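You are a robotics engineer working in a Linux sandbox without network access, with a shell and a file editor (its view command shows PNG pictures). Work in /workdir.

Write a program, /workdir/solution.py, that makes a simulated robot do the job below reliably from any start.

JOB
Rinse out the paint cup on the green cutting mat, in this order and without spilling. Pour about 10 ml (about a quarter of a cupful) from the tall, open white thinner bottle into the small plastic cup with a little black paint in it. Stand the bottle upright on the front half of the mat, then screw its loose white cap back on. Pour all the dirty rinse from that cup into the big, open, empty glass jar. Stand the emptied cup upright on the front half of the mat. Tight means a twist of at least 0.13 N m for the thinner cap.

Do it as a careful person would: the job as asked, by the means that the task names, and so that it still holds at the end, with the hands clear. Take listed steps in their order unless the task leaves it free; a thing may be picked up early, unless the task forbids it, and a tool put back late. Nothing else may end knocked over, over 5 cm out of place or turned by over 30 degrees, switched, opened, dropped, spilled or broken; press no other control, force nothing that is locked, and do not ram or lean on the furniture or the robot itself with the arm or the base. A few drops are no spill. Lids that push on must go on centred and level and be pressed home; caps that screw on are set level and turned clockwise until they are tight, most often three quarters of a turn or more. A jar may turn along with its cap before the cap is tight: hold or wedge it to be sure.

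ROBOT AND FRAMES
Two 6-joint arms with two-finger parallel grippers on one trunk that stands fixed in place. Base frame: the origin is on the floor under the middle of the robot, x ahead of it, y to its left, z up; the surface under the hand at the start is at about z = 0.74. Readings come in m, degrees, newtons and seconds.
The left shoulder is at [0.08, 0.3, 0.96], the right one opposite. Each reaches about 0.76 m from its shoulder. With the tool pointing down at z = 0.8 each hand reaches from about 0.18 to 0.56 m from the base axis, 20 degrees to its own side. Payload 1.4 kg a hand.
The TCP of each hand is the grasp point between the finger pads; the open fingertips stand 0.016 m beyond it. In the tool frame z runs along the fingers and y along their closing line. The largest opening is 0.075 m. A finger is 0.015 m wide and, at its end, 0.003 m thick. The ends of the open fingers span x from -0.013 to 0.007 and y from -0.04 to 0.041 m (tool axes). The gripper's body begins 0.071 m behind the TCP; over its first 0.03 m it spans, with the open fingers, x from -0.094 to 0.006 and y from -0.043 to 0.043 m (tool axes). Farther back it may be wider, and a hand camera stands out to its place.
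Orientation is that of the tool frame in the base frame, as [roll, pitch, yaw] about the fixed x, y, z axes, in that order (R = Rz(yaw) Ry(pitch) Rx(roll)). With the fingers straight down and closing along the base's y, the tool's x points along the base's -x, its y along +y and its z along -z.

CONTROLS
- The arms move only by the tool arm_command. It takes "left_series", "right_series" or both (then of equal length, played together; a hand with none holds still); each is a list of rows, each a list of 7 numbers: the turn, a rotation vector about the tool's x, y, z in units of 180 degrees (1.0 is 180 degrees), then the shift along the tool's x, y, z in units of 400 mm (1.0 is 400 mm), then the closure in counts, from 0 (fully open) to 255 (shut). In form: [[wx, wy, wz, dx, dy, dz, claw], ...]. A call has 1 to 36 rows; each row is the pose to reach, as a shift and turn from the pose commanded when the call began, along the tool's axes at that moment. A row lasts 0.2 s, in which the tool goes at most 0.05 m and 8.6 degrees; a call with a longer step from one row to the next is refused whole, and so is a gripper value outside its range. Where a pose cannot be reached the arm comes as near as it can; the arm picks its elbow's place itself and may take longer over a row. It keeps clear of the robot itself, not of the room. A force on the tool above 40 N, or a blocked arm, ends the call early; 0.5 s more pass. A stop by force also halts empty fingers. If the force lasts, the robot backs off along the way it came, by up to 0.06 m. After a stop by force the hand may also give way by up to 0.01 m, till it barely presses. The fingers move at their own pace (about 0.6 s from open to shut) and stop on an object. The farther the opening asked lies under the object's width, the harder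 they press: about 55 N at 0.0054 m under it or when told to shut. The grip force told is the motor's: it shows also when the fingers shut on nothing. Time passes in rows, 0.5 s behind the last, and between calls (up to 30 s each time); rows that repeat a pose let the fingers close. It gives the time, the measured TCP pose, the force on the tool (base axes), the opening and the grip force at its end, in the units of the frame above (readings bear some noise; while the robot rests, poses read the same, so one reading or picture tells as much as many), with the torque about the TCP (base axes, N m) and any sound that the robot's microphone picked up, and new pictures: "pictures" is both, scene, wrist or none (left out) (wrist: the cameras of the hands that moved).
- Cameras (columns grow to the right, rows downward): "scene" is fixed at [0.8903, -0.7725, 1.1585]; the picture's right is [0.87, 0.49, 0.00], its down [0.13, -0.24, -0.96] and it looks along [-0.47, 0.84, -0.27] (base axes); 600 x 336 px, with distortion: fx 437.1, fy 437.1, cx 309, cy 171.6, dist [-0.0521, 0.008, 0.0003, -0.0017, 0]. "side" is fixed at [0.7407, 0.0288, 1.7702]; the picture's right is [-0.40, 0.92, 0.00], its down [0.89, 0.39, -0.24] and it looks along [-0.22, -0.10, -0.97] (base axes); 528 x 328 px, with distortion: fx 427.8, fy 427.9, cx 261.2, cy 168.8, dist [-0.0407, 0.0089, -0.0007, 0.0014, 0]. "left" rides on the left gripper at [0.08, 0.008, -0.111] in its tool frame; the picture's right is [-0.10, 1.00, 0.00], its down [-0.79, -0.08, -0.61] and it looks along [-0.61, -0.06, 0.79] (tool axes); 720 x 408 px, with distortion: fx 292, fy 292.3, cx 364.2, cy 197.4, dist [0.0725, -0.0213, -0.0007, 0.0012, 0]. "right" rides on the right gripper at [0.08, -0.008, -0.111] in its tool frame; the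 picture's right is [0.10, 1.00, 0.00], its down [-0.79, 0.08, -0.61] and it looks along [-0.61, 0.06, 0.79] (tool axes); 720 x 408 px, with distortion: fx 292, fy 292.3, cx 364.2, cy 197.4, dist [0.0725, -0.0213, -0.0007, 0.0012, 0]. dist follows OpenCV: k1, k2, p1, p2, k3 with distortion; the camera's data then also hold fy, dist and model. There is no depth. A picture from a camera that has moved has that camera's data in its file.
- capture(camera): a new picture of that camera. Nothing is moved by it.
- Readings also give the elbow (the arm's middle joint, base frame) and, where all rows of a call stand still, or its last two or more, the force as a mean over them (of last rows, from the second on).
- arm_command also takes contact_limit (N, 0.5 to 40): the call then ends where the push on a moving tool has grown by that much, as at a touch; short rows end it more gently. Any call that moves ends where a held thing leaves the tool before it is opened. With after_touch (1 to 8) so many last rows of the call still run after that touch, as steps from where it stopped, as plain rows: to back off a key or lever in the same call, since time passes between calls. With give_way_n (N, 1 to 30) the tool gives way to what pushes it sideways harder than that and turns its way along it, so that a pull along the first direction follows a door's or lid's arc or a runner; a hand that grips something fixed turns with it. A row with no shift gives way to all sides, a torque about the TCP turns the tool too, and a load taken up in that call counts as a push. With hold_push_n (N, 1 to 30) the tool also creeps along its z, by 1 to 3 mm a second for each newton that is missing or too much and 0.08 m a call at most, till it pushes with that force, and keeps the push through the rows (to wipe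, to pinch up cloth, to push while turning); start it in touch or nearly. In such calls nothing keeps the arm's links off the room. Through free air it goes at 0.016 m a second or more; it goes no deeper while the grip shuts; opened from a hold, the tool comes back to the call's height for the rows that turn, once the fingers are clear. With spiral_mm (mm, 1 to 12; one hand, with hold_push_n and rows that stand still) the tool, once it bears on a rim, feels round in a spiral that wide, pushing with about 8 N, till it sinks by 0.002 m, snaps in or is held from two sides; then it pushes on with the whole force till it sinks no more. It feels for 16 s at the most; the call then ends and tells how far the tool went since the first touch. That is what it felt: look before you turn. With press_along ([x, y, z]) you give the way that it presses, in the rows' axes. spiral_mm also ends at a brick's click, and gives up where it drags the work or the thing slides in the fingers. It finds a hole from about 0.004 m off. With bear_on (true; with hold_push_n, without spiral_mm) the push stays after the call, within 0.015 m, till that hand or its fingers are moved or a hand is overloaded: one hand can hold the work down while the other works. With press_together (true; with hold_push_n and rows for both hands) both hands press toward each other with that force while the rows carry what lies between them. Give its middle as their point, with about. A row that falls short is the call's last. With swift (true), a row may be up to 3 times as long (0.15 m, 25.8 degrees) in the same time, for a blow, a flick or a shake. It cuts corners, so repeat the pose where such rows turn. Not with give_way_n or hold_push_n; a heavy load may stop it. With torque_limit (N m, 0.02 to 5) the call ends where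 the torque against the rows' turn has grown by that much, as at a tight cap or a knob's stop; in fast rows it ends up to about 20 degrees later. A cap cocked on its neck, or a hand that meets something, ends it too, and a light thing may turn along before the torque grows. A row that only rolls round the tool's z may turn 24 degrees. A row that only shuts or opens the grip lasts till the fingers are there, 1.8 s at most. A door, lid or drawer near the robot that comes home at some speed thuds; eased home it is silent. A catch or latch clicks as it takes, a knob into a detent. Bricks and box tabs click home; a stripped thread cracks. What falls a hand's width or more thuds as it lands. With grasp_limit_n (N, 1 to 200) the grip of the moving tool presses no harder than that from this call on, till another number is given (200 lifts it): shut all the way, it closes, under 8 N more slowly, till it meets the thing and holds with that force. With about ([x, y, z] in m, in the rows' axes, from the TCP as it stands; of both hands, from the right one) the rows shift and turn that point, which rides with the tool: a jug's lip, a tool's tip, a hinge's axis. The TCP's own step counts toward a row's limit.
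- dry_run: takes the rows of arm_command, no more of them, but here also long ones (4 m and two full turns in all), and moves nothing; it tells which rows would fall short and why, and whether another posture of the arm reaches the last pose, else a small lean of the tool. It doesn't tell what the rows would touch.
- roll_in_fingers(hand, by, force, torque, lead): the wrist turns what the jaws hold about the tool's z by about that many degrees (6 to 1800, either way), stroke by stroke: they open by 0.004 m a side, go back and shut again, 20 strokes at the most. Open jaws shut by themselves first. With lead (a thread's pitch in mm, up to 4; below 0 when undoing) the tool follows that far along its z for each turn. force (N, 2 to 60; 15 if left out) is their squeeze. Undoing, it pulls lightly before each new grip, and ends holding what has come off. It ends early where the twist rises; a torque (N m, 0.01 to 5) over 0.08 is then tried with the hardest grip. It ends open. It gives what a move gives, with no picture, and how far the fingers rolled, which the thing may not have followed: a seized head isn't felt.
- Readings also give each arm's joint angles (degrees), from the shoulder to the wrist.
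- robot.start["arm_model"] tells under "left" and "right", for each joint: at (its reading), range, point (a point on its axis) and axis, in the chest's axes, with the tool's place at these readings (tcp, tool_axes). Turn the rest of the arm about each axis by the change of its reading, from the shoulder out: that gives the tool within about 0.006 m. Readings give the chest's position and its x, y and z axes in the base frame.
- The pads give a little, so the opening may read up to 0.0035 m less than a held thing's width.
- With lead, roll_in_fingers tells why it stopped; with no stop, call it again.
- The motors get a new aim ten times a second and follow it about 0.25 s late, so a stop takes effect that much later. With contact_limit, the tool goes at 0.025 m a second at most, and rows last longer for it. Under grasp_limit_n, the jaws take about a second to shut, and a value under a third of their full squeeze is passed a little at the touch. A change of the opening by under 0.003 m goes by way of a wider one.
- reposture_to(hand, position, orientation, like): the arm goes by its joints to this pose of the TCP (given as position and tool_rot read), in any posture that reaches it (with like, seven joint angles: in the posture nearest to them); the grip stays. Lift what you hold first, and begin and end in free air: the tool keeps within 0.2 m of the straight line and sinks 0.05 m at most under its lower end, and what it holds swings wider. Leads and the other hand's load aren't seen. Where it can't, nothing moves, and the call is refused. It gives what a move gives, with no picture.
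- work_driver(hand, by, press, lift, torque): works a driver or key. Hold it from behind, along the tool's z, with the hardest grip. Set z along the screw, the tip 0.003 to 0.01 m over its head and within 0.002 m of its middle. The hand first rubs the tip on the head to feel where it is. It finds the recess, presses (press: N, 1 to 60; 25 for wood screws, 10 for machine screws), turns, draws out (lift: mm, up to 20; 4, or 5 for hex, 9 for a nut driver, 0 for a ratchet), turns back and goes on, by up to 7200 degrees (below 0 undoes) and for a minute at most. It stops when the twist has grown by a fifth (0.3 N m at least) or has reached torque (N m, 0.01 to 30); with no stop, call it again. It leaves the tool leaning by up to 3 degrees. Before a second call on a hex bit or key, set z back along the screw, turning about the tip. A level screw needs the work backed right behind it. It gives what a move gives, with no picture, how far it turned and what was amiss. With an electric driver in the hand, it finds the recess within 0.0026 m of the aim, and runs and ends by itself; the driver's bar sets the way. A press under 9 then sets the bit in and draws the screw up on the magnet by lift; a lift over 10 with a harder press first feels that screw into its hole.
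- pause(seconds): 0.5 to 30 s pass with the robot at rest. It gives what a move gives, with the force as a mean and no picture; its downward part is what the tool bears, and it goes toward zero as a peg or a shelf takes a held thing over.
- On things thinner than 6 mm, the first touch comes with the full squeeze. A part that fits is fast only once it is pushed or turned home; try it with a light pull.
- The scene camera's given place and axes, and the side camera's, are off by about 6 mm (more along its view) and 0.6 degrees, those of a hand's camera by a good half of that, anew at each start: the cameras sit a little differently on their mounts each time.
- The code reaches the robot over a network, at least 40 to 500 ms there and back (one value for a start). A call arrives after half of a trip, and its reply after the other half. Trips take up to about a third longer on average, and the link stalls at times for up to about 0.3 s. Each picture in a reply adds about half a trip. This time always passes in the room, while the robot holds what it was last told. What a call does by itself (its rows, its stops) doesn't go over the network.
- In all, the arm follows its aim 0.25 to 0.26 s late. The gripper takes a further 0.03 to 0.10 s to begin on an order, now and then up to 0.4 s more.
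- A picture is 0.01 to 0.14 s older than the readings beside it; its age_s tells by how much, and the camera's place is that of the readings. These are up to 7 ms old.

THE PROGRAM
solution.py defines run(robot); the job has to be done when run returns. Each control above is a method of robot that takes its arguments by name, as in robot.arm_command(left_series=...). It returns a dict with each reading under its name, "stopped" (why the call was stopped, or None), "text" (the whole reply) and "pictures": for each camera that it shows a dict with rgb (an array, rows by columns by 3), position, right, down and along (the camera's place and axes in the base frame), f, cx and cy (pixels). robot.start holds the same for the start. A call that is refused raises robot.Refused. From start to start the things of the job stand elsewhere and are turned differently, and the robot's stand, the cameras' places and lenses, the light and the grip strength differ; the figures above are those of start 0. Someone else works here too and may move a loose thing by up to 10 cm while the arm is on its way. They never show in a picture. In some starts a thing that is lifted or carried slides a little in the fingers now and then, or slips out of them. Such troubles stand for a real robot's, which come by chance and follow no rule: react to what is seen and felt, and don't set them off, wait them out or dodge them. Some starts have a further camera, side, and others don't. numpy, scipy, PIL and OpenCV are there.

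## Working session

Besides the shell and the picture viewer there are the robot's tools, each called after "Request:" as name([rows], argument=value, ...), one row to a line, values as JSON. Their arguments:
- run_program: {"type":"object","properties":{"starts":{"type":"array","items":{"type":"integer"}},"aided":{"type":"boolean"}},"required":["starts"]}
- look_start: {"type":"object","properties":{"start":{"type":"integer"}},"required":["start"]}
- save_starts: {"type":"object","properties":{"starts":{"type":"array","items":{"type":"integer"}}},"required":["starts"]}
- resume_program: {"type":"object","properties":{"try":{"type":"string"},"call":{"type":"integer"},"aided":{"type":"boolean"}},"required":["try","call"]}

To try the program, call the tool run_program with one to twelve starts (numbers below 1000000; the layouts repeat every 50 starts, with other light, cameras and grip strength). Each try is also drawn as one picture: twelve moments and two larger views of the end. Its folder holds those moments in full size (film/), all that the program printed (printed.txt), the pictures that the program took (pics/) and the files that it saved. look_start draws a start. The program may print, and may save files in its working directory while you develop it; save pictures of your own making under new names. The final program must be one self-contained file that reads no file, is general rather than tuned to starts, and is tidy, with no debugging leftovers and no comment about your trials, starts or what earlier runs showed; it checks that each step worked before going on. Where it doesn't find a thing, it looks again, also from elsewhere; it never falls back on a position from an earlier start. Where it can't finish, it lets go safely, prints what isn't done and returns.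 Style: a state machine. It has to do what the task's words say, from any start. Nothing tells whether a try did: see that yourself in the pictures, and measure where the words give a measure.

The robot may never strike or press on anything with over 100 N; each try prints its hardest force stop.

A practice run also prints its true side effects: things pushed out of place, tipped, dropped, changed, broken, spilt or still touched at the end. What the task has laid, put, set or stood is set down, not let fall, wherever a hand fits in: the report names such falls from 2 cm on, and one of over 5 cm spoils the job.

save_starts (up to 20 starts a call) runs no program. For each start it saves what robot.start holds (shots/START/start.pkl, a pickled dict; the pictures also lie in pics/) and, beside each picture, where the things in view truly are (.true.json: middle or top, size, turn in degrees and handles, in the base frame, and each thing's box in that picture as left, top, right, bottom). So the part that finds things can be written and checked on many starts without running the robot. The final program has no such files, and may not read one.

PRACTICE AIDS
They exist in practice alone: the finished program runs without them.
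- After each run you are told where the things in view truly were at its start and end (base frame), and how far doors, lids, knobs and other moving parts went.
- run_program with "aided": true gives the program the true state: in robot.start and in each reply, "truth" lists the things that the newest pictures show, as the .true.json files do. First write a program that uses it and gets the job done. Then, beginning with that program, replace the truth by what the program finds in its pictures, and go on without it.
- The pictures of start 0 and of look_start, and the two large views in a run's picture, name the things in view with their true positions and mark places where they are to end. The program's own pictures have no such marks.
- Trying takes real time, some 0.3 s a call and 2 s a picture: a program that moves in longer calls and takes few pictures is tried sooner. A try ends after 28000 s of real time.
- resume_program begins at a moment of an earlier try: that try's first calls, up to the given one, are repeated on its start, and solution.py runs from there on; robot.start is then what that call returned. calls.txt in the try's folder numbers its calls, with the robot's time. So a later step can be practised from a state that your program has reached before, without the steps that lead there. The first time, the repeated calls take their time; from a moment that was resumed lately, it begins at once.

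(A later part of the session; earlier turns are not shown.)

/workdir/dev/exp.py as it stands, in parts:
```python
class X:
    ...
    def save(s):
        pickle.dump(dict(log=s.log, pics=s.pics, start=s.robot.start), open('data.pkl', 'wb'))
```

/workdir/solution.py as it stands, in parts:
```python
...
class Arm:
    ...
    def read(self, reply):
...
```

```bash
cd /workdir && cmp solution.py dev/sol_050.py && echo same && wc -l solution.py && python -c "import ast;ast.parse(open('solution.py').read());print('parses')" && ls -d runs/051_start* && ls runs/051_start935 runs/051_start935/film && grep -nE "open\(|pickle|np\.load|imread|imwrite|truth" solution.py | head
```

```text
same
2154 solution.py
parses
runs/051_start843
runs/051_start844
runs/051_start845
runs/051_start849
runs/051_start912
runs/051_start922
runs/051_start925
runs/051_start928
runs/051_start932
runs/051_start935
runs/051_start942
runs/051_start946
runs/051_start935:
calls.txt
film
film.png
pics
printed.txt
solution.py

runs/051_start935/film:
00_0s.png
01_29s.png
02_85s.png
03_107s.png
04_136s.png
05_168s.png
06_216s.png
07_297s.png
08_370s.png
09_433s.png
10_543s.png
11_651s.png
```

```bash
cd /workdir && python - <<'E'
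import glob, os
from PIL import Image, ImageDraw
ds=sorted(d for d in glob.glob('runs/051_start*') if os.path.isdir(d))
ims=[]
for d in ds:
    f=sorted(glob.glob(d+'/film/*.png'))[-1]
    im=Image.open(f).convert('RGB'); print(d,f,im.size)
    im=im.resize((600,int(600*im.size[1]/im.size[0])))
    ImageDraw.Draw(im).text((5,5),d,fill=(255,0,0)); ims.append(im)
w,h=ims[0].size
M=Image.new('RGB',(3*w,4*h))
for i,im in enumerate(ims): M.paste(im,((i%3)*w,(i//3)*h))
M.save('dev/end_051_montage.png')
E
for d in runs/051_start*/; do echo "== $d"; tail -n 8 $d/printed.txt; done
```

```text
runs/051_start843 runs/051_start843/film/11_709s.png (640, 400)
runs/051_start844 runs/051_start844/film/11_497s.png (640, 400)
runs/051_start845 runs/051_start845/film/11_633s.png (640, 400)
runs/051_start849 runs/051_start849/film/11_464s.png (640, 400)
runs/051_start912 runs/051_start912/film/11_494s.png (640, 400)
runs/051_start922 runs/051_start922/film/11_549s.png (640, 400)
runs/051_start925 runs/051_start925/film/11_689s.png (640, 400)
runs/051_start928 runs/051_start928/film/11_529s.png (640, 400)
runs/051_start932 runs/051_start932/film/11_488s.png (640, 400)
runs/051_start935 runs/051_start935/film/11_651s.png (640, 400)
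runs/051_start942 runs/051_start942/film/11_658s.png (640, 400)
runs/051_start946 runs/051_start946/film/11_483s.png (640, 400)
== runs/051_start843/
pour_thinner: the level in the cup is not seen
The cup holds 9.8 ml of thinner.
All steps are done.
== runs/051_start844/
The cup holds 9.9 ml of thinner.
All steps are done.
== runs/051_start845/
The cup holds 10.5 ml of thinner.
All steps are done.
== runs/051_start849/
The cup holds 11.8 ml of thinner.
All steps are done.
== runs/051_start912/
The cup holds 9.6 ml of thinner.
All steps are done.
== runs/051_start922/
The cup holds 10.1 ml of thinner.
All steps are done.
== runs/051_start925/
take_bottle: stopped in row 12 (right hand): the arm was blocked; the commanded pose is now the measured one
pour_thinner: the level in the cup is not clear
The cup holds 10.5 ml of thinner.
All steps are done.
== runs/051_start928/
The cup holds 9.7 ml of thinner.
All steps are done.
== runs/051_start932/
The cup holds 10.5 ml of thinner.
All steps are done.
== runs/051_start935/
stand_bottle: the jar is no longer where it stood
The cup holds 11.0 ml of thinner.
All steps are done.
== runs/051_start942/
take_bottle: stopped in row 12 (left hand): the held thing left the tool; the commanded pose is now the measured one
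The cup holds 10.3 ml of thinner.
All steps are done.
== runs/051_start946/
The cup holds 9.7 ml of thinner.
All steps are done.
```

View /workdir/dev/end_051_montage.png

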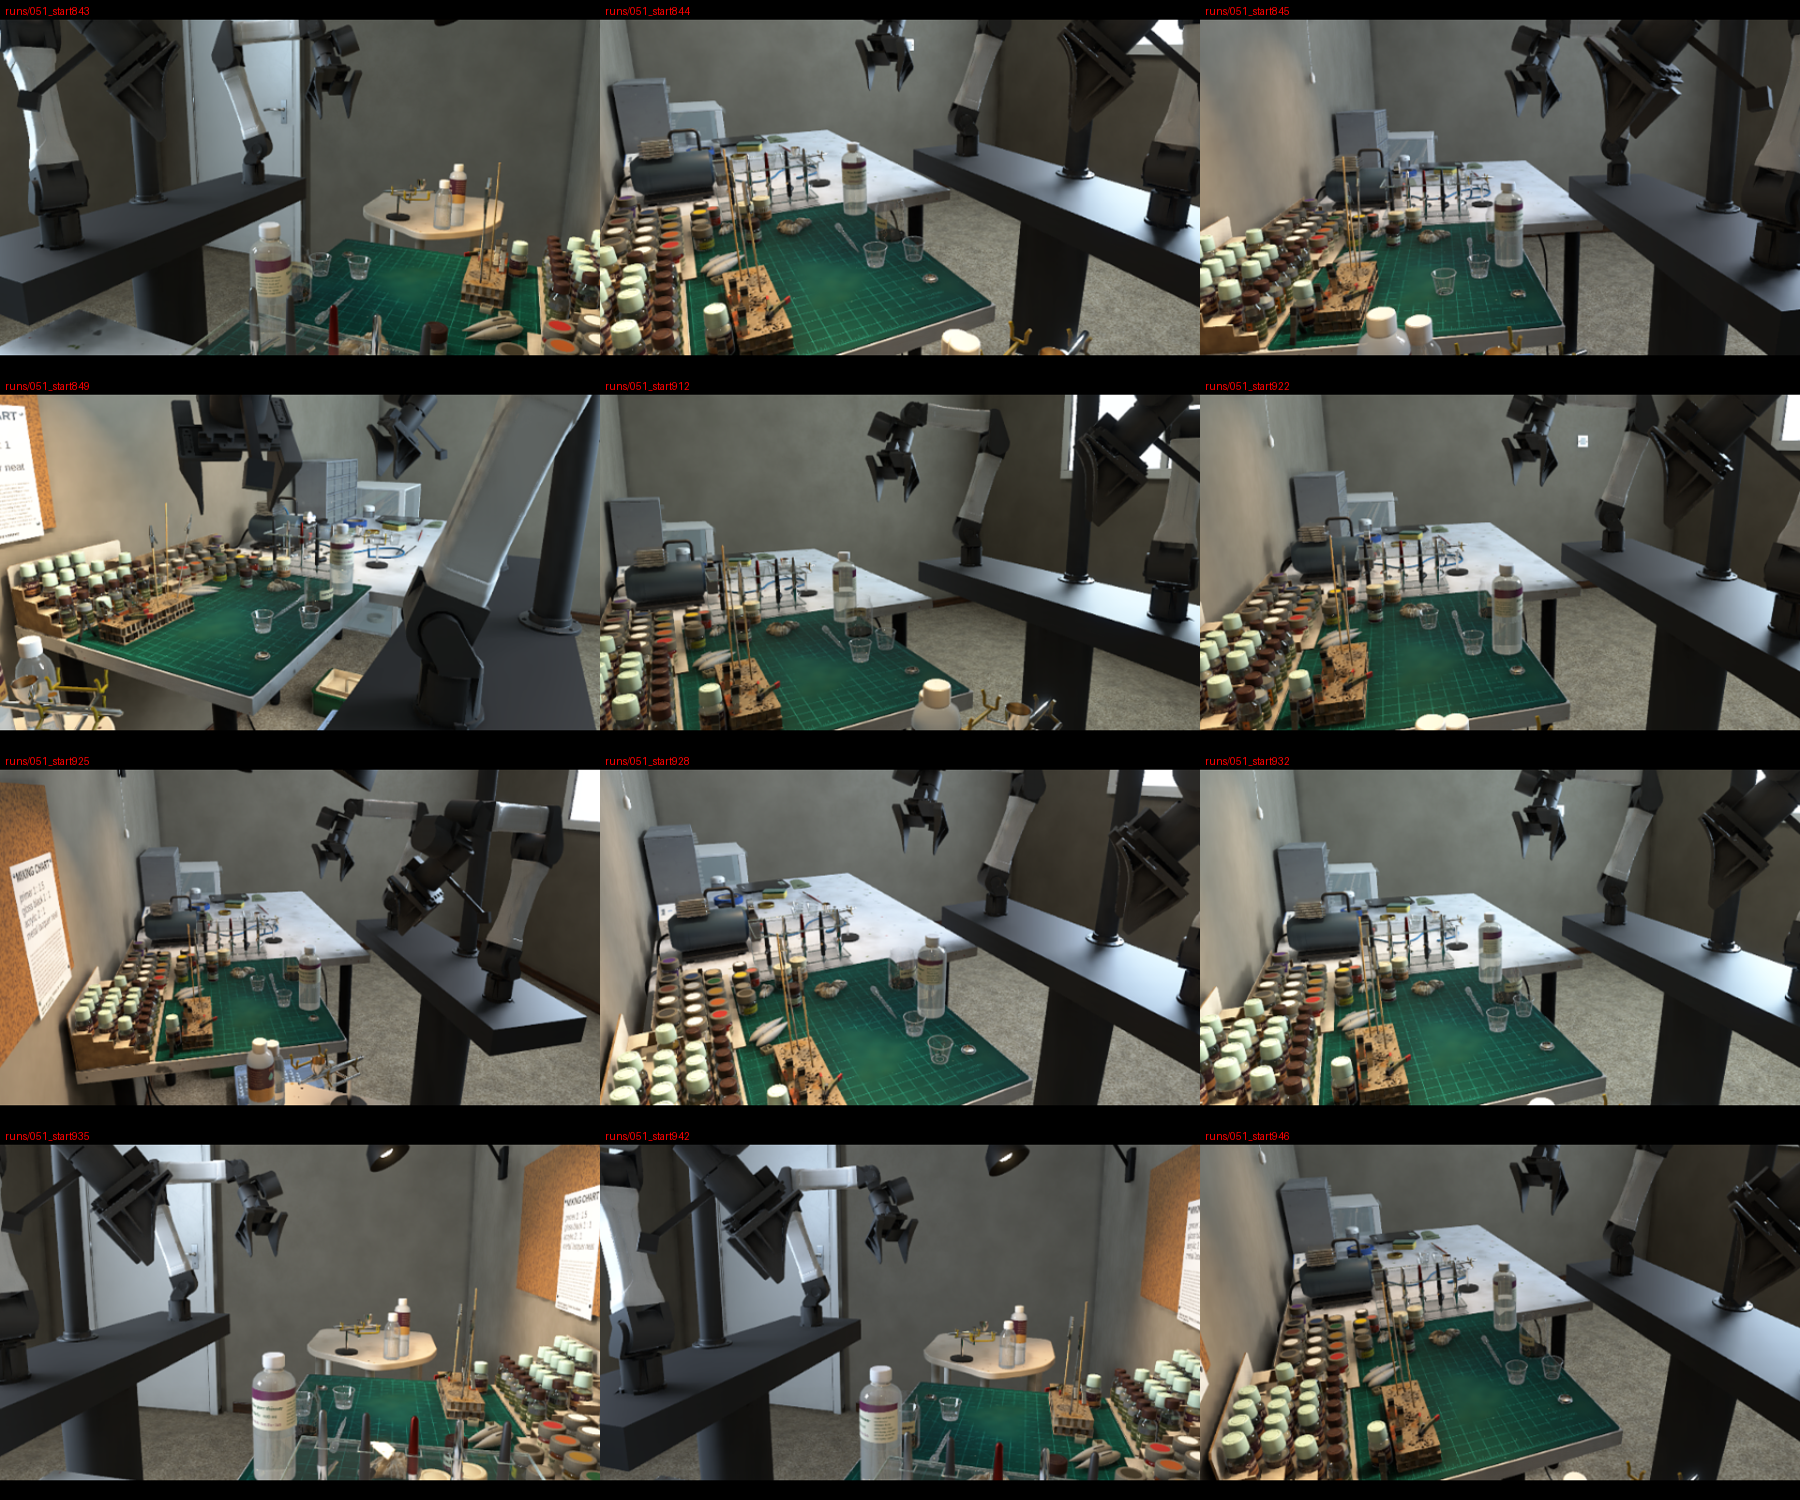

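View /workdir/runs/051_start935/film.png

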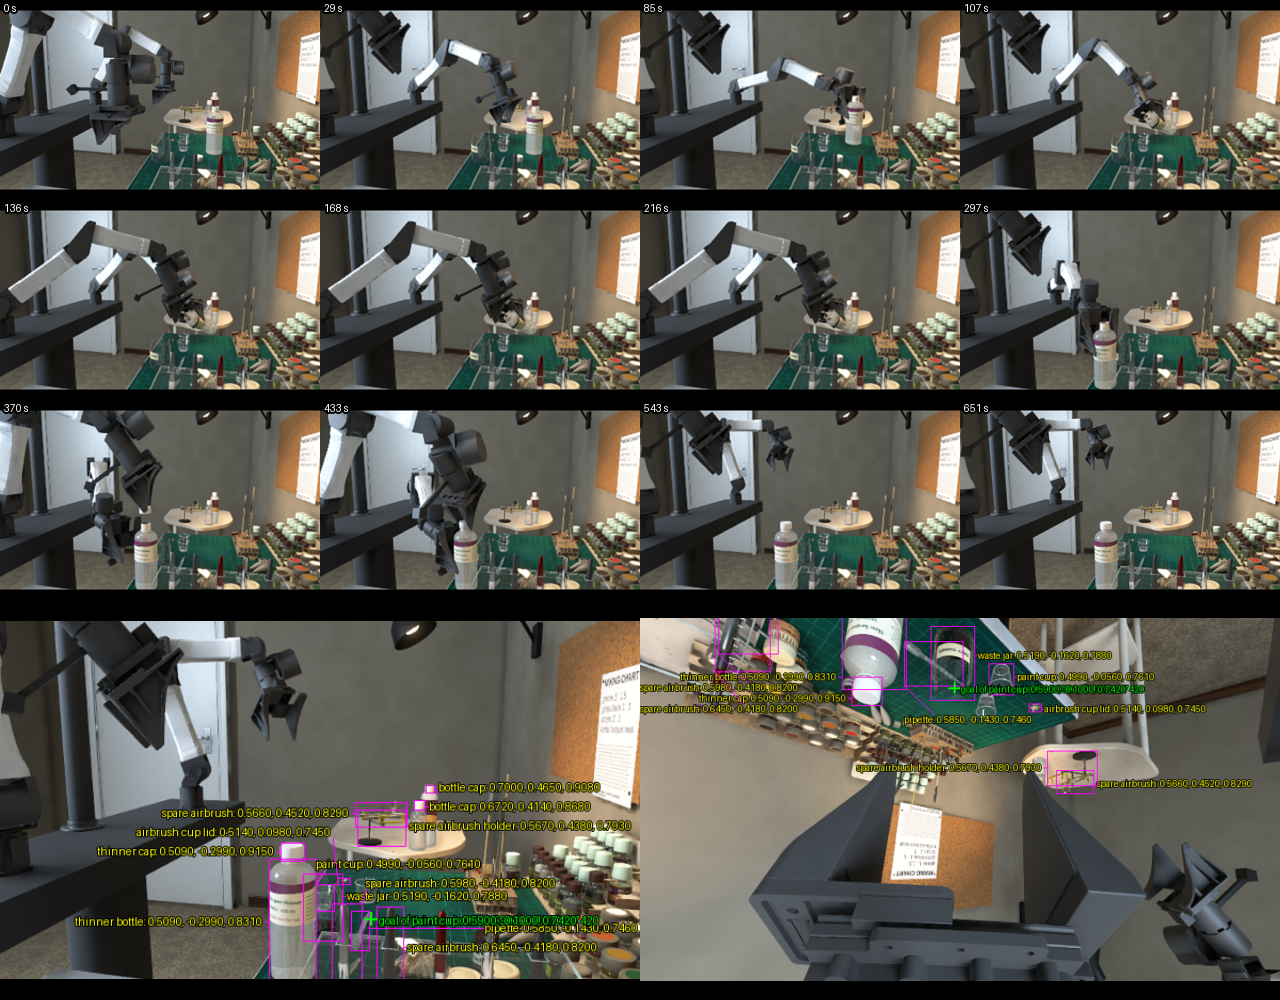

